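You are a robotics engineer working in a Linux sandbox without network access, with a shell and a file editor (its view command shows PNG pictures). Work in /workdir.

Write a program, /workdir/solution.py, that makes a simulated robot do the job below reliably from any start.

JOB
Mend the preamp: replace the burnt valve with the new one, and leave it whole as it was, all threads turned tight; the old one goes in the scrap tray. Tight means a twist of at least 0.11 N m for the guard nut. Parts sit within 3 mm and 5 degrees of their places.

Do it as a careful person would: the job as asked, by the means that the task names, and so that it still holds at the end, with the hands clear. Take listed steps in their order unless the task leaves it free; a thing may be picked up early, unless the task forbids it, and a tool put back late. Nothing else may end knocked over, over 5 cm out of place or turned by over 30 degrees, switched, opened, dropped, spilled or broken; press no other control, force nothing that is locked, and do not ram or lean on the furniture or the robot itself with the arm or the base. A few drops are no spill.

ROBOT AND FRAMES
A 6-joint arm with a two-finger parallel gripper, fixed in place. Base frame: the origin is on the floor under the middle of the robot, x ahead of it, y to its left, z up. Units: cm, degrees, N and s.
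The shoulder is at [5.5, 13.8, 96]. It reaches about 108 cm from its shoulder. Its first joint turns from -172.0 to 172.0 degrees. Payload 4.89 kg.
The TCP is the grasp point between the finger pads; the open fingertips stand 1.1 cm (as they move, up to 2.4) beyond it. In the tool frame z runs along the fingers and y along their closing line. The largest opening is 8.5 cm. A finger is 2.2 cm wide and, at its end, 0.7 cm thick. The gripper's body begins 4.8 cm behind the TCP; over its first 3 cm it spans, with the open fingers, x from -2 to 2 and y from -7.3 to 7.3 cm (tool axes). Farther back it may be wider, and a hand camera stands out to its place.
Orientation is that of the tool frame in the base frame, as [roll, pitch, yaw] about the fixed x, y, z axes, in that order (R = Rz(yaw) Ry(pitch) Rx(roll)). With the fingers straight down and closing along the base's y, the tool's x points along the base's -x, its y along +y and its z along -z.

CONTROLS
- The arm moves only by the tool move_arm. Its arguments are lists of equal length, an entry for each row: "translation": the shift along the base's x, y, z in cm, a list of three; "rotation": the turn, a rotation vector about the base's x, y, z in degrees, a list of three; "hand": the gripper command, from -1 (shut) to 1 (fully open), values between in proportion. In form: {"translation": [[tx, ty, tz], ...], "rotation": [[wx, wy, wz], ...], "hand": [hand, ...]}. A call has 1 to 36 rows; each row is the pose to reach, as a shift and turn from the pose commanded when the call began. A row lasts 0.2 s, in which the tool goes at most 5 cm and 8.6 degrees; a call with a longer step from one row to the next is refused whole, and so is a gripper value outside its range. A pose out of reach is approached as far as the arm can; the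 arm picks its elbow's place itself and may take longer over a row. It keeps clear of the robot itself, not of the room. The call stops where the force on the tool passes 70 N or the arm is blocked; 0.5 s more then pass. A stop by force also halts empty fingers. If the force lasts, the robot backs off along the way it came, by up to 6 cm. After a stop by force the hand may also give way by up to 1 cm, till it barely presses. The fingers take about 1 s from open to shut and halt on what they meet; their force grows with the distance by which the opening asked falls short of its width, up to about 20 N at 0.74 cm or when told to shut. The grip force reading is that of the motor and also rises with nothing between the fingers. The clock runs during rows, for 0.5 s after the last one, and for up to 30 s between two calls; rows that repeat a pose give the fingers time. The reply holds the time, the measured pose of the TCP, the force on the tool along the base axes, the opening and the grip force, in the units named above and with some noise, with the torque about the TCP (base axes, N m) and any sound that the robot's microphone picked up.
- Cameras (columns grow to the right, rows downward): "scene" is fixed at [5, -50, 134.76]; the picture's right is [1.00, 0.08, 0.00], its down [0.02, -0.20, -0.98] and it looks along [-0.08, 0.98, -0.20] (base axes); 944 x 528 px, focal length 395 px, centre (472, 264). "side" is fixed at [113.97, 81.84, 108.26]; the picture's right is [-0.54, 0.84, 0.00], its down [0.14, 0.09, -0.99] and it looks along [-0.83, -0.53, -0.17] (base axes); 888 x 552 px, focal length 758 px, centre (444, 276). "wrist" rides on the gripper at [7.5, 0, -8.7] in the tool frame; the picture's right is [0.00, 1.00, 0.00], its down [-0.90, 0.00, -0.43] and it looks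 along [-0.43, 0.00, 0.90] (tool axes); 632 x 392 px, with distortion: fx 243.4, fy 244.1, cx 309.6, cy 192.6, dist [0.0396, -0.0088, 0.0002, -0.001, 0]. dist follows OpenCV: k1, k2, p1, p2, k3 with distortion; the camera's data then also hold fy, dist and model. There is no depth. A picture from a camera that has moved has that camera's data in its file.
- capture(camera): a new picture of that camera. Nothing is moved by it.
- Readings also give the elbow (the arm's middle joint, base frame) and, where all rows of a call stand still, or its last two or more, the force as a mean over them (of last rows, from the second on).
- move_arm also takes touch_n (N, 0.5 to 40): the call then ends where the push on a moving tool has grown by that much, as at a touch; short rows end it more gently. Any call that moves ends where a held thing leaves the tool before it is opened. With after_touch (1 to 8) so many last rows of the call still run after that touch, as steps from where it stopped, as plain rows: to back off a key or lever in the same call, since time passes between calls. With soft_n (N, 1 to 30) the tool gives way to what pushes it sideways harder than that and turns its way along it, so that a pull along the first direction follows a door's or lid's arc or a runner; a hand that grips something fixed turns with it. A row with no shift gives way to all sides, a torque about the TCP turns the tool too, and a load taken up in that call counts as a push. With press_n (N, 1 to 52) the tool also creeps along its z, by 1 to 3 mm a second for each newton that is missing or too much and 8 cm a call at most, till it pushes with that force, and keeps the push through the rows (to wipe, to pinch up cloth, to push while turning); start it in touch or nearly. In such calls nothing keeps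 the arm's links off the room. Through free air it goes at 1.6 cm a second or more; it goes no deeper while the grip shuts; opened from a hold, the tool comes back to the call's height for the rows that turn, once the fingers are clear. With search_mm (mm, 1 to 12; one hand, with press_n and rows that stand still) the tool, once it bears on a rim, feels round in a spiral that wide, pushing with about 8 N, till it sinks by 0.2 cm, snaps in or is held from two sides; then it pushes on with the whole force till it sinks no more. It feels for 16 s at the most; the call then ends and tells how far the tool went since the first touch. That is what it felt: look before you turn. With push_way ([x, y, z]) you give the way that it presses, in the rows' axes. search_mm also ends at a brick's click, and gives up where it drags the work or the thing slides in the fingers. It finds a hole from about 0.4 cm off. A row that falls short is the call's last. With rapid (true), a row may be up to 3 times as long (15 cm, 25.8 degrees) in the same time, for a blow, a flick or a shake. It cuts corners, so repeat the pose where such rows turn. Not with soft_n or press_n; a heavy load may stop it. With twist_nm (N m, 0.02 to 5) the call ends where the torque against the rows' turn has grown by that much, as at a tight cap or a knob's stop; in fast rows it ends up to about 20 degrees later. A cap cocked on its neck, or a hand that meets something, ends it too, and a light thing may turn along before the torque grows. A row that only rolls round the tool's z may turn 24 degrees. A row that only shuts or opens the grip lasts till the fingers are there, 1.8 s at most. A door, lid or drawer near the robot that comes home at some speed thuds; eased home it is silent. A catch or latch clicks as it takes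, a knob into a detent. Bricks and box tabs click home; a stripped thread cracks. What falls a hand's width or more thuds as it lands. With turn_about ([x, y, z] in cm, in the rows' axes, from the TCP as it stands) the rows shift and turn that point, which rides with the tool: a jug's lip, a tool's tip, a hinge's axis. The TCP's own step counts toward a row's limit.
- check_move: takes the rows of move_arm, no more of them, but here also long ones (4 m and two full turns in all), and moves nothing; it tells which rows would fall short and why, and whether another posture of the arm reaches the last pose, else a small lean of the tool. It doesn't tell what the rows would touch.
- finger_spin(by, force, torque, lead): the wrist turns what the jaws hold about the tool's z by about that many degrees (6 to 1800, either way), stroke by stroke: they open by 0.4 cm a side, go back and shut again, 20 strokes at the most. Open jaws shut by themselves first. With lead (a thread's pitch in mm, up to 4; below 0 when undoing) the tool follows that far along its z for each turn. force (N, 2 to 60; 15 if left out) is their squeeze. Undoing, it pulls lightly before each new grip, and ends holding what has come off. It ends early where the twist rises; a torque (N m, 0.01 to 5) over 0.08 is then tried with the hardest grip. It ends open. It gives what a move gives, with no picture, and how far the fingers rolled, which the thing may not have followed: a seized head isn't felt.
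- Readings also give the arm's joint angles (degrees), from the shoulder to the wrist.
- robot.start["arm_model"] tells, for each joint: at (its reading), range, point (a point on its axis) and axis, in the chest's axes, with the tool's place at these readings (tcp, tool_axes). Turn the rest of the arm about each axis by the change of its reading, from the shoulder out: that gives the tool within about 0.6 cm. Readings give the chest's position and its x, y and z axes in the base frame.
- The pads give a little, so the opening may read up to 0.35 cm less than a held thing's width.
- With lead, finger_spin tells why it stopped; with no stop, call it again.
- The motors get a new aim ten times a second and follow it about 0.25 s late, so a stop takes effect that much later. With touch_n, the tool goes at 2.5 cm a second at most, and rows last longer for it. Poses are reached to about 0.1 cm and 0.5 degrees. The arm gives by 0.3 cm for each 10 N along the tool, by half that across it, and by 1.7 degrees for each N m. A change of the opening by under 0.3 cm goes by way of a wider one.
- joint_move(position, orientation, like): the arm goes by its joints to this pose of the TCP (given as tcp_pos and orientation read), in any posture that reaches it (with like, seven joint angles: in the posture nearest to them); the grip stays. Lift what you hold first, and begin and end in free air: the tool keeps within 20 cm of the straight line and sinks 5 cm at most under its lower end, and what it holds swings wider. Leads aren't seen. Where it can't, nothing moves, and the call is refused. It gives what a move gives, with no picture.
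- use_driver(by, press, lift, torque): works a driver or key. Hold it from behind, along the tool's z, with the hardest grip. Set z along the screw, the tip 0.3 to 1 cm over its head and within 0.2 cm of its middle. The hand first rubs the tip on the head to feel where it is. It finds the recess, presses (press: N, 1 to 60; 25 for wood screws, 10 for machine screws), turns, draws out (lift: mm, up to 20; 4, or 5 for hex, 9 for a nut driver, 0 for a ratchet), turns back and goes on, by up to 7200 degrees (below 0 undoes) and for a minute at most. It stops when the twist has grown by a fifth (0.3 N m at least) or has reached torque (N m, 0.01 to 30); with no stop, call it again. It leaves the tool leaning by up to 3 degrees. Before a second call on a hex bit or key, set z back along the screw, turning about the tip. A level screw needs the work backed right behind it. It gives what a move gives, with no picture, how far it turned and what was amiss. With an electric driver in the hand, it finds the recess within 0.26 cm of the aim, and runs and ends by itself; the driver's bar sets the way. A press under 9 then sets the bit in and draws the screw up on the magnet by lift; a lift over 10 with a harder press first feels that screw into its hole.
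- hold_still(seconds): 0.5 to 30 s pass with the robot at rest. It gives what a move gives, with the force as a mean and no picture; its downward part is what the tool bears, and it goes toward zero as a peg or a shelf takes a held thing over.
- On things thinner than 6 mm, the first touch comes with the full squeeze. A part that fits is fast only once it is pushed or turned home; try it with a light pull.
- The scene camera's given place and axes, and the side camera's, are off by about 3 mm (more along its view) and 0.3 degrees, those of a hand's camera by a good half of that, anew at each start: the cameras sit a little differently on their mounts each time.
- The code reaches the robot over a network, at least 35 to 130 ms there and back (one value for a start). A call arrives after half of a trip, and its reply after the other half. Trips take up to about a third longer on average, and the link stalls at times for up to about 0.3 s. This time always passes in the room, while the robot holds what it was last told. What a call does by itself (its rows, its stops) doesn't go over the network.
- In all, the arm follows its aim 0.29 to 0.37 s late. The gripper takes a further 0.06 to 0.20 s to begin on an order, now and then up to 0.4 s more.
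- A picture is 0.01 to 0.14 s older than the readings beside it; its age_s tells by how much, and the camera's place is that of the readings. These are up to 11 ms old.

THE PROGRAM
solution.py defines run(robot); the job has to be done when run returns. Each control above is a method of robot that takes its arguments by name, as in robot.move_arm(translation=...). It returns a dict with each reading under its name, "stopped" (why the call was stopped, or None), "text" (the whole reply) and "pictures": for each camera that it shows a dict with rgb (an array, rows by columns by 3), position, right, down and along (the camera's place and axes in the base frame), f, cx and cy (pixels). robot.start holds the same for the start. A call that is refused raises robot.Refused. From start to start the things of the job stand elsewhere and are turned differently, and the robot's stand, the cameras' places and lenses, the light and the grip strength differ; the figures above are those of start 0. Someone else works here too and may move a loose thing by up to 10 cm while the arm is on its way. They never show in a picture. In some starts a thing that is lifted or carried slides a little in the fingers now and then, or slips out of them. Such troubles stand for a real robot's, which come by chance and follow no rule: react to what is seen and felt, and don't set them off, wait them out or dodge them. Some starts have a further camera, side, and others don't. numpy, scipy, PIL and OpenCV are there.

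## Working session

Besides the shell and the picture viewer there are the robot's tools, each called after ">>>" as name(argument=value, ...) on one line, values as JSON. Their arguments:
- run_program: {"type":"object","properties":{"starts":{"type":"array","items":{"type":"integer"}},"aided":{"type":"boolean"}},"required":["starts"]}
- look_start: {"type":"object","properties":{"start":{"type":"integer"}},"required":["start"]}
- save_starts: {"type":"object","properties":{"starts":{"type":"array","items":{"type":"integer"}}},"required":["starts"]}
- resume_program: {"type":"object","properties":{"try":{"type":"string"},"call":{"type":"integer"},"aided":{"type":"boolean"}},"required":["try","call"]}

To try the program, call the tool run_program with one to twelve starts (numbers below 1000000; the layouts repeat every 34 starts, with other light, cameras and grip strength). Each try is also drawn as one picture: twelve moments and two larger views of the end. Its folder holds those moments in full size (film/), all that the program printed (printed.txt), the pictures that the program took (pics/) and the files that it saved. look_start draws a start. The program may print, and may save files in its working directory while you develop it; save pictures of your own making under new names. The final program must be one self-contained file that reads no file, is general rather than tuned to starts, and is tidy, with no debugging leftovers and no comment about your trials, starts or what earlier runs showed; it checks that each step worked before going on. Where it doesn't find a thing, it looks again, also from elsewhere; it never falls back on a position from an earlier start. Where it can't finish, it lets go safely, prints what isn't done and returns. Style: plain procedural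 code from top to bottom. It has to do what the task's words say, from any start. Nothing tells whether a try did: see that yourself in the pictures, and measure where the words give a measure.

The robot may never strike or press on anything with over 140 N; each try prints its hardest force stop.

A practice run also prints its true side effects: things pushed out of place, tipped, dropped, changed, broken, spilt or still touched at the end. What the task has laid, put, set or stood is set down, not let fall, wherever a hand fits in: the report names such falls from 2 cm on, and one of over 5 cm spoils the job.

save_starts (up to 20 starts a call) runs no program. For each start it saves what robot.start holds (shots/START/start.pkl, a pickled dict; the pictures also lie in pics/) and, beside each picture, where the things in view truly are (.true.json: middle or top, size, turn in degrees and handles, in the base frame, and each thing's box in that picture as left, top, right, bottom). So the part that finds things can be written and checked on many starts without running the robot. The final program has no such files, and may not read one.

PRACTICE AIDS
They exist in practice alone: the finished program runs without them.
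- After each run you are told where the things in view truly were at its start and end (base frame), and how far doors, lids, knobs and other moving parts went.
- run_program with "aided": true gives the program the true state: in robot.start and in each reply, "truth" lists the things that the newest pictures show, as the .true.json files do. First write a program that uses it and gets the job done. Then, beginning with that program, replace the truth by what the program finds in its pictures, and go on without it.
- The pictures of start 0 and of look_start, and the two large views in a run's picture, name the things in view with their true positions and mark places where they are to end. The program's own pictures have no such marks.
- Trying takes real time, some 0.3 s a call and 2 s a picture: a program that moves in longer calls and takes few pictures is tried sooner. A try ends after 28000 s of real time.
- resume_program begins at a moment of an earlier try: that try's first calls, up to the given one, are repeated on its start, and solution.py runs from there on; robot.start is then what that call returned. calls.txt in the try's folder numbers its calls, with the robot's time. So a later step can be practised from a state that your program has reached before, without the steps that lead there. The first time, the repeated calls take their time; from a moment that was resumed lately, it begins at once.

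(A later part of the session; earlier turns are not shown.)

```bash
cd /workdir && ls && cat mk.sh && wc -l src/*.py && cat src/10_head.py src/15_parts.py src/20_arm.py
```

```text
__pycache__
dev
e1.py
e2.py
ed.py
fl.py
lab.py
mk.sh
mont.py
pics
runs
shots
sm.py
solution.py
src
src_026
src_029
src_030
src_031
src_033
start0
t1.py
t10.py
t11.py
t12.py
t13.py
t14.py
t15.py
t16.py
t17.py
t18.py
t19.py
t2.py
t20.py
t21.py
t22.py
t23.py
t24.py
t25.py
t26.py
t27.py
t28.py
t29.py
t3.py
t30.py
t31.py
t4.py
t5.py
t6.py
t7.py
t8.py
t9.py
tab.py
v.py
v2.py
v3.py
vis.py
cd /workdir; (cat src/*.py; [ -n "$1" ] && echo "_RES=('runs/$1','$2')"; cat dev/log.py $3) > solution.py; python3 -m py_compile solution.py
   27 src/10_head.py
  163 src/15_parts.py
  195 src/20_arm.py
  133 src/30_see.py
   84 src/35_look.py
  253 src/40_find.py
  327 src/50_hold.py
  238 src/60_job.py
 1420 total
"""Replace the burnt valve of the preamp, working from the wrist camera and from touch.

Lengths are in cm and angles in degrees. A pose is [x, y, z of the foot, yaw].
"""
from functools import lru_cache
from itertools import permutations, product

import cv2
import numpy as np
from scipy.optimize import least_squares
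from scipy.spatial.transform import Rotation

UP = np.array([0.0, 0.0, 1.0])
S = {}                  # the robot, its commanded pose, its last reading, its load and what is known of the bench
WHERE = {}              # the pose of each thing that stands on the bench
FITTED = set()          # the parts that are on the preamp
LIES = {}               # the way in which a part that has toppled lies
MOUNT = np.zeros(6)     # correction to the wrist camera's given place and axes


class GiveUp(Exception):
    """A step could not be done."""


class Lost(Exception):
    """The named part is not in the fingers, or not on its seat, when it should be."""


# ---------------------------------------------------------------- the things

CHASSIS_TOP, GUARD_TOP, STUD_TOP, NUT_TOP, STUD_X = 3.9, 10.5, 11.3, 11.7, 3.6
HOLE_SPACING, HOLDER_FLOOR, TRAY_FLOOR = 4.4, 0.6, 0.4
# Shapes, each from its own foot. The preamp's origin is under its socket, the holder's under its valve.
# Box: x0, x1, y0, y1, z0, z1, edge radius, tint (1 if it is redder than its ground, -1 if less red).
# Round: x, y, radius, z0, z1, edge radius. Hole: x, y, radius, z. A screen is a box that takes up room but has no edges to go by.
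SHAPES = {
    "chassis": dict(boxes=[(-11.99, 4.99, -3.99, 3.99, 0, CHASSIS_TOP, 0.25, 1)],
                    rounds=[(0, 0, 1.13, CHASSIS_TOP, 4.7, 0.05)], holes=[(0, 0, 0.68, 4.68)],
                    screens=[(-11.6, -6.6, -2.7, 2.7, CHASSIS_TOP, 9)]),
    "stud": dict(rounds=[(0, 0, 0.2, CHASSIS_TOP, STUD_TOP, 0.05)]),
    "guard": dict(boxes=[(-4.6, 4.6, -2.4, 2.4, 0, 6.61, 0, -1)], holes=[(-STUD_X, 0, 0.28, 6.6), (STUD_X, 0, 0.28, 6.6)]),
    "nut": dict(rounds=[(0, 0, 0.82, 0, 1.2, 0.01)], holes=[(0, 0, 0.28, 1.2)]),
    "shield": dict(rounds=[(0, 0, 1.43, 0, 5.8, 0.1)], holes=[(0, 0, 0.49, 5.78)]),
    "valve": dict(rounds=[(0, 0, 1.05, 1, 4.6, 0.1)]),
    "holder": dict(boxes=[(-1.8, 6.2, -1.8, 1.8, 0, 1.2, 0.02, -1)], holes=[(HOLE_SPACING, 0, 0.66, 1.2)],
                   screens=[(-1, 1, -1, 1, 1.2, 5.8)]),
    "tray": dict(boxes=[(-4.75, 4.75, -3.75, 3.75, 0, 2.2, 0.1, -1)]),
}
# Where each part's foot belongs on the preamp: x, z.
SEATS = {"inner nut": (-STUD_X, GUARD_TOP), "outer nut": (STUD_X, GUARD_TOP), "guard": (0, CHASSIS_TOP),
         "shield": (0, CHASSIS_TOP), "burnt valve": (0, 4.1), "new valve": (0, 4.1)}
# From a part's foot: its width, the TCP's height in the grip and the height of the face that meets the preamp first.
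# From its seat: how high it stands when it is still free, when it has missed, and when it has gone on.
# Then how far aside its seat may be sought, the push that sends it home, the most pull, and the hand's most lean.
PARTS = {
    "nut": dict(width=1.7, grip=2.6, lead=0, free=1.6, missed=0.8, on=0.5, seek=0.3, push=3, pull=8, lean=4),
    "guard": dict(width=4.8, grip=5.9, lead=6.5, free=2, missed=1.1, on=0, seek=0.4, push=5, pull=15, lean=6),
    "shield": dict(width=2.9, grip=5.6, lead=0, free=6.2, missed=0.8, on=0, seek=0.13, push=5, pull=15, lean=6),
    "valve": dict(width=2.1, grip=4.9, lead=0, free=1.4, missed=0.6, on=0, seek=0.3, push=9, pull=30, lean=35),
}
# Ranges of log(red/green), log(green/blue) and log(green), each less that of the bench's wood.
COLOURS = {
    "red": ((0.15, 2), (-0.8, -0.1), (-3, -0.3)),
    "blue": ((-2, -0.5), (-2, -0.55), (-2, 0.3)),
    "pale": ((-0.28, -0.1), (-0.5, -0.22), (-0.5, 1)),
    "dark": ((-0.32, -0.1), (-0.65, -0.25), (-3, -0.55)),
    "steel": ((-0.38, -0.12), (-0.75, -0.27), (-2, 1)),
    "brass": ((-0.2, 0.25), (0.13, 2), (-2, 1)),
    "glass": ((-2, -0.07), (-2, -0.15), (-3, 2)),
    "smoky": ((0.1, 2), (-0.6, 0.5), (-5, -0.5)),
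    "murky": ((-2, 2), (-2, 2), (-5, -1.05)),
    "warm": ((-0.3, 2), (-0.5, 2), (-2.2, 2)),
    "wood": ((-0.09, 0.09), (-0.16, 0.12), (-1.0, 0.4)),
}
# The face by which a thing is spotted: colour, length, width, height, and its middle from the thing's origin.
LOOKS = {
    "preamp": ("red", 17, 8, CHASSIS_TOP, np.array([-3.5, 0, 0])),
    "guard": ("dark", 9.2, 4.8, 6.6, np.zeros(3)),
    "shield": ("steel", 2.9, 2.9, 5.8, np.zeros(3)),
    "nut": ("brass", 1.7, 1.7, 1.2, np.zeros(3)),
    "valve": ("glass", 2.1, 2.1, 4.6, np.zeros(3)),
    "holder": ("pale", 8, 3.6, 1.2, np.array([HOLE_SPACING / 2, 0, 0])),
    "tray": ("blue", 9.5, 7.5, 1.6, np.zeros(3)),
}
# The ways in which a part can come to lie: its colour, length, width and height then, and the radius of its long edges.
TOPPLED = {
    "lying nut": ("brass", 1.2, 1.64, 1.64, 0.82),
    "lying shield": ("steel", 5.8, 2.86, 2.86, 1.43),
    "lying new valve": ("glass", 4.2, 2.1, 2.1, 1.05),
    "lying burnt valve": ("smoky", 3.6, 2.1, 2.1, 1.05),
    "lying guard": ("dark", 9.2, 6.6, 4.8, 0),
    "upended guard": ("dark", 6.6, 4.8, 9.2, 0),
    "inverted guard": ("murky", 9.2, 4.8, 6.6, 0),
    "inverted shield": ("steel", 2.9, 2.9, 5.8, 0),
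}
for way, (colour, length, width, height, radius) in TOPPLED.items():
    SHAPES[way] = dict(boxes=[(-length / 2, length / 2, -width / 2, width / 2, 0, height, radius, 0)])
    LOOKS[way] = (colour, length, width, height, np.zeros(3))
    PARTS[way] = dict(width=width, grip=max(2.6, height / 2 + 1.75, height - 0.7), lean=12)
SHAPES["inverted shield"] = SHAPES["shield"]


def kind(name):
    return LIES.get(name) or name.split()[-1]


def is_round(name):
    return LOOKS[kind(name)][1] == LOOKS[kind(name)][2]


def shape_of(name):
    """A thing's shape. The preamp's includes the parts that are on it; valve and shield, which have play, only as screens."""
    pieces = [(SHAPES.get(kind(name)), 0, 0)]
    if name == "preamp":
        pieces = [(SHAPES["chassis"], 0, 0), (SHAPES["stud"], -STUD_X, 0), (SHAPES["stud"], STUD_X, 0)]
        for part in sorted(FITTED):
            screen = dict(screens=[np.ravel(box, "F") for box in solids(shape_of(part))])
            pieces.append((screen if kind(part) in ("shield", "valve") else SHAPES[kind(part)], *SEATS[part]))
    whole = dict(boxes=[], rounds=[], holes=[], screens=[])
    for piece, x, z in pieces:
        shifts = dict(boxes=(x, x, 0, 0, z, z, 0, 0), rounds=(x, 0, 0, z, z, 0), holes=(x, 0, 0, z), screens=(x, x, 0, 0, z, z))
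        for form, items in piece.items():
            whole[form] += [np.add(item, shifts[form]) for item in items]
    return whole


def solids(shape):
    """Bounding boxes of a shape's pieces, as (low corner, high corner)."""
    boxes = [b[:6] for b in shape["boxes"]] + [(x - r, x + r, y - r, y + r, z0, z1) for x, y, r, z0, z1, _ in shape["rounds"]]
    return [(np.array(b[0::2]), np.array(b[1::2])) for b in boxes + shape["screens"]]


def placed(points, pose):
    return points @ spin_z(pose[3]).T + pose[:3]


def seat(name):
    """The pose at which a part belongs on the preamp."""
    x, z = SEATS[name]
    return np.r_[placed(np.array([x, 0, z]), WHERE["preamp"]), WHERE["preamp"][3]]


def hand_solids(narrow, wide):
    """The fingers, their links, the body, the camera and the wrist as boxes in the tool frame, over a range of openings."""
    boxes, tip = [], np.interp(narrow, (3, 5.5, 8.5), (2.4, 2, 1.2))
    for side in (-1, 1):
        boxes += [((-1.15, side * narrow / 2, tip - 3.8), (1.15, side * (wide / 2 + 0.9), tip)),
                  ((-2, side * min(narrow / 2, 2.5), -4.8), (2, side * (wide / 2 + 3), tip - 3.8))]
    return boxes + [((-2, -7.3, -7.8), (2, 7.3, -4.8)), ((-4, -7.3, -14), (4, 7.3, -7.8)),
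                    ((-6.5, -2.5, -14), (10, 2.5, -8)), ((-4, -4, -22), (4, 4, -14))]


@lru_cache
def hand_points(width):
    """Points all over the hand, in the tool frame, as it opens and shuts on this width."""
    points = []
    for box in hand_solids(width, width + 2):
        grid = np.array(list(product(*[np.linspace(a, b, int(abs(b - a)) + 2) for a, b in zip(*box)])))
        points.append(grid[((grid == box[0]) | (grid == box[1])).any(1)])
    return np.vstack(points)


def level_grid(centre, half, cell):
    """Points of a level square round the centre; rows follow y and columns x."""
    x, y = np.meshgrid(*[np.arange(-half, half + cell / 2, cell)] * 2)
    return np.dstack([x, y, 0 * x]) + centre


def bench_grid():
    return level_grid(S["middle"], 50, 0.5)


def on_map(values, points):
    """What a map over the bench's grid holds at these points."""
    return sample(values, ((points - S["middle"])[..., :2] + 50) / 0.5)


def height_map(margin):
    """A map of how high the known things stand over the bench, each widened by a margin."""
    grid = bench_grid()
    tops = np.zeros(grid.shape[:2], np.float32)
    for name, pose in WHERE.items():
        local = ((grid - pose[:3]) @ spin_z(pose[3]))[..., :2]
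        for low, high in solids(shape_of(name)):
            tops = np.maximum(tops, np.float32(high[2]) * ((local > low[:2] - margin) & (local < high[:2] + margin)).all(2))
    return tops


def radius_of(name):
    return max(np.linalg.norm(high[:2]) for _, high in solids(shape_of(name)))

# ---------------------------------------------------------------- the arm

def turn(vector):
    return Rotation.from_rotvec(vector, degrees=True).as_matrix()


def turn_vector(R):
    return Rotation.from_matrix(R).as_rotvec(degrees=True)


def spin_z(angle):
    c, s = np.cos(np.radians(angle)), np.sin(np.radians(angle))
    return np.array([[c, -s, 0], [s, c, 0], [0, 0, 1]])


def wrap(angle, period=360):
    return (angle + period / 2) % period - period / 2


def unit(v):
    return v / max(np.linalg.norm(v), 1e-9)


def pointing(yaw, lean=0.0):
    """Tool axes with the fingers down; a positive lean raises the camera."""
    return spin_z(yaw) @ np.diag([-1.0, 1.0, -1.0]) @ turn([0, lean, 0])


def measured():
    r = S["reading"]
    return np.array(r["tcp_pos"], float), Rotation.from_euler("xyz", r["orientation"], degrees=True).as_matrix()


def note(reading):
    """Keep a reply, and take the measured pose as the commanded one."""
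    S["reading"] = reading
    S["heard"] += reading.get("heard") or ""
    S["p"], S["R"] = measured()
    return reading


def learn_arm(start):
    """Link lengths from the arm's description."""
    model = start["arm_model"]
    point, axis = np.array(model["point"]), np.array(model["axis"])
    S["base"] = np.array(start["chest position"]) + point[0]
    S["span"] = sum(np.linalg.norm(np.cross(point[b] - point[a], axis[1])) for a, b in ((1, 3), (3, 4)))
    S["side"] = (point[6] - point[0]) @ axis[1]
    S["wrist"] = (point[4] - point[6]) @ axis[5]
    S["hand"] = (np.array(model["tcp"]) - point[5]) @ axis[6]


def posture(p, R):
    """Spare reach, first joint and last joint for a tool pose."""
    w = p - S["hand"] * R[:, 2] - S["base"]
    first = np.arctan2(w[1], w[0]) - np.arcsin(min(S["side"] / np.hypot(w[0], w[1]), 1))
    across = np.array([-np.sin(first), np.cos(first), 0])
    back = unit(np.cross(across, R[:, 2]))
    spare = S["span"] - np.linalg.norm(w + S["wrist"] * back - S["side"] * across)
    return spare, np.degrees(first), np.degrees(np.arctan2(-back @ R[:, 1], back @ R[:, 0]))


def reachable(p, R, spare=0.5):
    left, _, last = posture(p, R)
    return left > spare and abs(last) < 168


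def outward(p):
    return unit((p - S["base"]) * [1, 1, 0])


def within_reach(p, R):
    """The point, drawn toward the base as far as it lies out of reach."""
    while posture(p, R)[0] < 0.1:
        p = p - 0.05 * outward(p)
    return p


def tilt_and_yaw(p, R):
    """Split tool axes into a tilt and a yaw that the last joint can reach without passing its stop."""
    tilt = unit(np.cross(-UP, R[:, 2])) * np.degrees(np.arccos(np.clip(-R[2, 2], -1, 1)))
    level = turn(-tilt) @ R
    _, first, last = posture(p, R)
    return tilt, first - last + wrap(np.degrees(np.arctan2(-level[1, 0], -level[0, 0])) - first + last)


def send(poses, **stops):
    """One call of move_arm through these poses."""
    reading = S["robot"].move_arm(
        translation=[(p - S["p"]).tolist() for p, _ in poses],
        rotation=[turn_vector(R @ S["R"].T).tolist() for _, R in poses],
        hand=[float(np.clip(S["width"] / 4.25 - 1, -1, 1))] * len(poses), **stops)
    note(reading)
    if not reading["stopped"] and np.linalg.norm(poses[-1][0] - S["p"]) < 0.6:
        S["p"], S["R"] = poses[-1]
    if S["load"] and reading["opening"] < PARTS[kind(S["load"])]["width"] - 0.6:
        name, S["load"] = S["load"], None
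        raise Lost(name)
    return reading


def straight(p, R, step):
    """Poses along the straight way to a pose, one for each row."""
    p0, (tilt0, yaw0), (tilt1, yaw1) = S["p"], tilt_and_yaw(S["p"], S["R"]), tilt_and_yaw(p, R)
    angle = np.hypot(np.linalg.norm(tilt1 - tilt0), yaw1 - yaw0)
    n = int(np.ceil(max(np.linalg.norm(p - p0) / step, angle / 7.5, 1e-6)))
    return [(p0 + f * (p - p0), turn(tilt0 + f * (tilt1 - tilt0)) @ pointing(yaw0 + f * (yaw1 - yaw0))) for f in np.arange(1, n + 1) / n]


def follow(poses, rest=0, **stops):
    """Go through these poses and rest at the last; with touch_n, return whether something was touched on the way."""
    poses = [(within_reach(p, R), R) for p, R in poses + poses[-1:] * rest]
    turned = sum(np.linalg.norm(turn_vector(a[1] @ b[1].T)) for a, b in zip(poses, poses[1:]))
    rows = 20 if turned > 140 else 36
    for k in range(0, len(poses), rows):
        reading = send(poses[k:k + rows], **stops)
        if reading["stopped"]:
            if "touch_n" in stops:
                return True
            raise GiveUp("the arm was stopped: " + reading["stopped"])
    return False


def move(p=None, R=None, step=3.5, rest=0, **stops):
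    """Go straight to a pose; with touch_n, return whether something was touched on the way."""
    return follow(straight(S["p"] if p is None else np.array(p, float), S["R"] if R is None else R, step), rest, **stops)


def fingers(width):
    """Set the opening (0 grips) and return the opening that is reached."""
    S["width"] = width
    return send([(S["p"], S["R"])] * 3)["opening"]


def settle(point, R, offset=np.zeros(3), tolerance=0.04):
    """Bring a point of the tool frame to a place, trimming the command till the measured pose agrees."""
    move(point - R @ offset, R, step=1, rest=1)
    for _ in range(6):
        at, axes = measured()
        miss, twist = point - at - axes @ offset, turn_vector(R @ axes.T)
        if np.linalg.norm(miss[:2]) < tolerance and abs(miss[2]) < 0.12 and np.linalg.norm(twist) < 0.5:
            return
        trim = turn(0.5 * twist)
        move(S["p"] + 0.7 * miss - (trim @ axes - axes) @ offset, trim @ S["R"], rest=1)


def load_depth():
    return S["foot"] @ S["upright"] @ -UP if S["load"] else 0


def safe_height():
    """Lowest height of the TCP at which the hand and its load pass over the preamp."""
    return S["bench"] + NUT_TOP + 1.2 + max(2.4, load_depth())


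def rise():
    if S["p"][2] < safe_height() - 0.3:
        move([*S["p"][:2], safe_height()], step=1.5)


def carry(p, R, rest):
    """Take the load gently to the point above p, no higher than it takes to clear what is, or may be, below."""
    poses = [(S["p"], S["R"])] + straight(np.r_[p[:2], S["p"][2]], R, step=1)
    known = height_map(2)
    tops = np.where(known > 0, known, np.float32(NUT_TOP) * (1 - S["was bare"])).clip(1.3)
    sole = level_grid(-load_depth() * UP, radius_of(S["load"]), radius_of(S["load"]) / 2).reshape(-1, 3)
    need = []
    for at, axes in poses:
        points = np.vstack([hand_points(PARTS[kind(S["load"])]["width"]) @ axes.T, sole])
        need.append(min(safe_height(), S["bench"] + 1.2 + (on_map(tops, (within_reach(at, axes) + points)[None]) - points[:, 2]).max()))
    need = np.maximum(need, [S["p"][2]] + [0] * (len(poses) - 2) + [p[2]])
    need = np.minimum(np.maximum.accumulate(need), np.maximum.accumulate(need[::-1])[::-1])
    need = (need - 1.5 * np.abs(np.subtract.outer(range(len(need)), range(len(need))))).max(1)
    lift = straight(np.r_[S["p"][:2], need[0]], S["R"], step=1.5)
    follow(lift + [(np.r_[at[:2], z], axes) for (at, axes), z in zip(poses[1:], need[1:])], rest)


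def travel(p, R, rest=0):
    """Cross over to the point above p; the empty hand goes at a safe height."""
    if S["load"]:
        return carry(p, R, rest)
    rise()
    move([*p[:2], max(safe_height(), p[2])], R, rest=rest)


def descend(p, step=0.6, touch_n=4):
    """Go down to p, plumb as far as reach allows; whether something was touched on the way."""
    top = np.r_[p[:2], S["p"][2]]
    while top[2] > p[2] and posture(top, S["R"])[0] < 0.1:
        top[2] -= 0.25
    if top[2] < S["p"][2] and move(top, step=step, touch_n=touch_n):
        return True
    return move(p, step=step, touch_n=touch_n)
```

```bash
cd /workdir && cat src/30_see.py src/35_look.py
```

```text
# ---------------------------------------------------------------- measuring in pictures

def camera(pic):
    """Corrected place and axes of the camera that took a picture."""
    R = np.array([pic["right"], pic["down"], pic["along"]]).T
    return pic["position"] + R @ MOUNT[:3], R @ turn(MOUNT[3:])


def project(pic, points):
    place, R = camera(pic)
    q = (points - place) @ R
    x, y = (q[..., k] / np.maximum(q[..., 2], 0.1) for k in (0, 1))
    k1, k2, p1, p2, k3 = pic["dist"]
    s = np.minimum(x * x + y * y, 4)
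    gain = 1 + s * (k1 + s * (k2 + s * k3))
    return np.stack([pic["f"] * (x * gain + 2 * p1 * x * y + p2 * (s + 2 * x * x)) + pic["cx"],
                     pic["fy"] * (y * gain + 2 * p2 * x * y + p1 * (s + 2 * y * y)) + pic["cy"]], -1)


def ray(pic, uv):
    """Direction of sight through a pixel, scaled to drop by one."""
    xy = (np.array(uv) - [pic["cx"], pic["cy"]]) / [pic["f"], pic["fy"]]
    s = xy @ xy
    direction = camera(pic)[1] @ np.r_[xy / (1 + s * (pic["dist"][0] + s * pic["dist"][1])), 1]
    return direction / max(-direction[2], 0.05)


def sample(image, uv):
    flat = uv.reshape(len(uv), -1, 2).astype(np.float32)
    values = cv2.remap(image, flat[..., 0], flat[..., 1], cv2.INTER_LINEAR if image.ndim == 2 else cv2.INTER_CUBIC)
    return values.reshape(uv.shape[:-1] + image.shape[2:])


def eye_of(pic, pose):
    """The camera's place in a thing's own frame."""
    return (camera(pic)[0] - pose[:3]) @ spin_z(pose[3])


def in_sight(shape, eye, points, owner):
    """Which points are hidden by no piece of the shape, other than the one that they lie on."""
    seen = np.ones(len(points), bool)
    for index, (low, high) in enumerate(solids(shape)):
        ends = (np.array([low - [0.1, 0.1, -0.1], high + [0.1, 0.1, -0.1]])[:, None] - points) / (eye - points + 1e-9)
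        enter, leave = ends.min(0).max(1), ends.max(0).min(1)
        seen &= (owner == index) | (leave < np.maximum(enter, 0))
    return seen


def outline(shape, eye, feet=False):
    """Points, directions and tints of the edges that stand out when a shape is seen from the eye."""
    rims, pieces = [], []
    angle = np.arange(36) * np.pi / 18
    circle = np.stack([np.cos(angle), np.sin(angle), 0 * angle], 1)
    for x0, x1, y0, y1, z0, z1, radius, _ in shape["boxes"]:
        gap = min(0.25, (x1 - x0) / 10)
        xs, ys = (np.arange(low + 1.6 * gap, high - 1.4 * gap, gap) for low, high in ((x0, x1), (y0, y1)))
        rim = np.array([(x, y, z1, 0, n, 0, radius) for x in xs for y, n in ((y0, -1), (y1, 1))]
                       + [(x, y, z1, n, 0, 0, min(radius, 0.25)) for y in ys for x, n in ((x0, -1), (x1, 1))])
        rims.append((rim[:, :3], rim[:, 3:6], z0, rim[:, 6:]))
    for x, y, r, z0, z1, radius in shape["rounds"]:
        rims.append(([x, y, z1] + r * circle, circle, z0, radius))
    for index, (points, normals, z0, radius) in enumerate(rims):
        facing = ((eye - points) * normals).sum(1)
        sight = (eye[2] - points[:, 2:]) * normals - facing[:, None] * UP
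        rounded = points + radius * (sight / np.linalg.norm(sight, axis=1, keepdims=True) - normals - UP)
        pieces.append((index, rounded[facing < 0], normals[facing < 0]))
        if feet:
            pieces.append((index, (points * [1, 1, 0] + z0 * UP)[facing > 0], normals[facing > 0]))
    pieces += [(-1, [x, y, z] + r * circle[::3], circle[::3]) for x, y, r, z in shape["holes"]]
    owner = np.concatenate([np.full(len(points), index) for index, points, _ in pieces])
    points, normals = (np.vstack([piece[k] for piece in pieces]) for k in (1, 2))
    seen = in_sight(shape, eye, points, owner)
    tints = np.array([box[7] for box in shape["boxes"]] + [0] * (len(shape["rounds"]) + 1))
    return points[seen], np.cross(UP, normals[seen]), tints[owner[seen]]


def edges(pic, points, directions, tints, reach):
    """For each model point: the nearest clear edge in the picture, its normal and a weight. Shadows count for little."""
    uv = project(pic, points)
    along = project(pic, points + 0.01 * directions) - uv
    along /= np.linalg.norm(along, axis=1, keepdims=True) + 1e-9
    normal = along[:, ::-1] * [1, -1]
    offset = np.arange(-reach - 1, reach + 1.01, 0.25)
    grid = uv[:, None, None] + offset[:, None, None] * normal[:, None, None] + np.array([[-1.2], [0], [1.2]]) * along[:, None, None]
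    light = sample(pic["light"], grid).mean(2)
    change = light[:, 4:] - light[:, :-4]
    change = np.linalg.norm(change - 0.75 * (change @ pic["hue"])[..., None] * pic["hue"], axis=2)
    change *= 250 / (np.linalg.norm(light, axis=2).mean(1, keepdims=True) + 0.005) ** 0.55
    before, peak, after, offset = change[:, :-2], change[:, 1:-1], change[:, 2:], offset[3:-3]
    redness = sample(pic["tones"], grid).mean(2)[..., 0]
    valid = (peak >= before) & (peak > after) & (tints[:, None] * (redness[:, 6:] - redness[:, :-6]) >= 0)
    merit = np.where(valid, np.sqrt(peak), 0) * np.exp(-0.5 * (offset / reach) ** 2)
    best = np.arange(len(uv)), merit.argmax(1)
    a, b, c = before[best], peak[best], after[best]
    shift = offset[best[1]] + 0.125 * np.clip((a - c) / np.minimum(a - 2 * b + c, -1e-6), -2, 2)
    return uv + shift[:, None] * normal, normal, np.clip((b - 2) / 4, 0, 1) * (merit[best] > 0)


def fit(pics, shape, pose, free=(0, 1, 3), reaches=(5, 3, 2, 1.5), mount=False, feet=False):
    """Fit a shape's pose, and the camera's mounting if asked, to the pictures.

    Also gives a merit: the geometric mean of the shares of lengthwise and of crosswise edges that are met.
    """
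    pose, free = np.array(pose, float), list(free)
    for reach in reaches:
        found, lengthwise = [], []
        for pic in pics:
            points, directions, tints = outline(shape, eye_of(pic, pose), feet)
            clear = sample(pic["clear"], project(pic, placed(points, pose))[None])[0] > 0
            if clear.any():
                lengthwise += list(np.abs(directions[clear, 0]) > 0.7)
                points, directions = points[clear], directions[clear] @ spin_z(pose[3]).T
                found.append((pic, points, *edges(pic, placed(points, pose), directions, tints[clear], reach)))
        if len(lengthwise) < 12:
            return pose, 0.0
        weight = np.concatenate([item[4] for item in found])

        def misses(values):
            pose[free] = values[:len(free)]
            if mount:
                MOUNT[:] = values[len(free):]
            return np.concatenate([((project(pic, placed(points, pose)) - uv) * normal).sum(1) for pic, points, uv, normal, _ in found])

        start = np.r_[pose[free], MOUNT if mount else []]
        rest = np.r_[pose[free], np.zeros(6 * mount)]
        solution = least_squares(lambda change: np.r_[weight * misses(start + change), 0.5 * (start + change - rest)],
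                                 0 * start, loss="cauchy", f_scale=reach / 4, max_nfev=8)
        left = misses(start + solution.x)
    S["dbg"] = found, left
    met, lengthwise = weight * (np.abs(left) < 0.7), np.array(lengthwise)
    return pose, np.sqrt(np.prod([np.r_[met[way], met.mean()].mean() for way in (lengthwise, ~lengthwise)]))


# ---------------------------------------------------------------- taking pictures

def corners(low, high):
    return np.array(list(product(*zip(low, high))), float)


def develop(pic, clear):
    """Add to a picture its linear light, its tones against the bench's wood, and the mask of what is in clear view."""
    rgb = pic["rgb"].astype(np.float32) + 4
    red, green, blue = np.log(cv2.GaussianBlur(rgb, (0, 0), 0.8)).transpose(2, 0, 1)
    tones = np.dstack([red - green, green - blue, green])
    wood = (clear > 0) & (np.abs(tones[..., 0] - 0.26) < 0.18) & (np.abs(tones[..., 1] - 0.58) < 0.3)
    if wood.sum() > 2000:
        S["wood"] = np.median(tones[wood & (green >= np.median(green[wood]))], 0)
    hue = unit(np.exp(2.2 * np.array([S["wood"][0], 0, -S["wood"][1]])))
    return dict(pic, clear=clear, tones=tones - S["wood"], hue=hue, light=cv2.GaussianBlur((rgb / 255) ** 2.2, (0, 0), 0.6))


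def coloured(pic, colour):
    low, high = np.array(COLOURS[colour]).T
    return (((pic["tones"] > low) & (pic["tones"] < high)).all(2) & (pic["clear"] > 0)).astype(np.float32)


def bare_bench(pic):
    """A map of where a picture shows plain wood."""
    shade = cv2.GaussianBlur(np.log(pic["rgb"][..., 1].astype(np.float32) + 4), (0, 0), 0.7)
    dy, dx = np.gradient(shade)
    xx, xy, yy = (cv2.GaussianBlur(term, (0, 0), 3) for term in (dx * dx, dx * dy, dy * dy))
    speckle = np.sqrt(np.maximum((xx + yy) / 2 - np.hypot((xx - yy) / 2, xy), 0))
    plain = cv2.medianBlur((coloured(pic, "wood") * (speckle < 0.008)).astype(np.uint8), 5)
    return sample(plain, project(pic, bench_grid()))


def look(wanted=None):
    """A picture from the wrist, with a mask over the hand, its load and the things that may hide the wanted one."""
    pic = S["robot"].capture(camera="wrist")["pictures"]["wrist"]
    (at, axes), opening = measured(), S["reading"]["opening"]
    hulls = [at + corners(*box) @ axes.T for box in hand_solids(opening, opening)[:5]]
    if S["load"] not in (None, wanted):
        hulls += [at + (S["foot"] + corners(*box) @ S["upright"].T) @ axes.T for box in solids(shape_of(S["load"]))]
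    if wanted is None or wanted not in ("preamp", S["load"]):
        hulls += [placed(corners(*box), WHERE[name]) for name in set(WHERE) - {wanted} for box in solids(shape_of(name))]
    clear = np.ones(pic["rgb"].shape[:2], np.uint8)
    for hull in hulls:
        cv2.fillConvexPoly(clear, cv2.convexHull(np.clip(project(pic, hull), -5000, 5000).astype(np.int32)), 0)
    pic = develop(pic, cv2.erode(clear, np.ones((7, 7)), borderValue=0))
    if "middle" in S:
        S["was bare"] = np.maximum(S["was bare"], cv2.dilate(bare_bench(pic), np.ones((3, 3))))
    return pic


def viewpoint(target, yaws, ahead, height):
    """The tool pose that puts the target that far to the camera's side, at the first of the yaws that reach allows."""
    choices = []
    for rank, yaw in enumerate(yaws):
        R = pointing(yaw)
        wish = np.r_[target[:2], max(safe_height(), S["bench"] + height)] - ahead * R[:, 0]
        p = within_reach(wish + 0.3 * outward(wish), R) - 0.3 * outward(wish)
        off = (wish - p) @ R
        choices.append((0.4 * rank + abs(off[0]) + 0.3 * abs(off[1]) + 100 * (not reachable(p, R, 0)), rank, p, R))
    return min(choices)[2:]


def look_at(name, target, yaws, ahead=7.5, height=0.0):
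    travel(*viewpoint(target, yaws, ahead, height), rest=2)
    return look(name)


def heading():
    """The tool's present yaw, followed by ever more different ones."""
    return tilt_and_yaw(S["p"], S["R"])[1] + np.array([0, 30, -30, 60, -60, 90, -90, 120, -120, 150, -150, 180])


def look_outs(name):
    """Pictures of the bench from high up, from one place after another."""
    if not S["load"] and S["width"] < 8.5:
        fingers(8.5)
    for bearing, distance in ((35, 76), (15, 70), (55, 70), (35, 60), (45, 80), (-10, 66)):
        place = S["base"] + spin_z(bearing) @ [distance, 0, 14]
        move([*S["p"][:2], max(S["p"][2], place[2] - 8)], step=2.5)
        move(place, pointing(bearing), rest=2)
        yield look(name)
```

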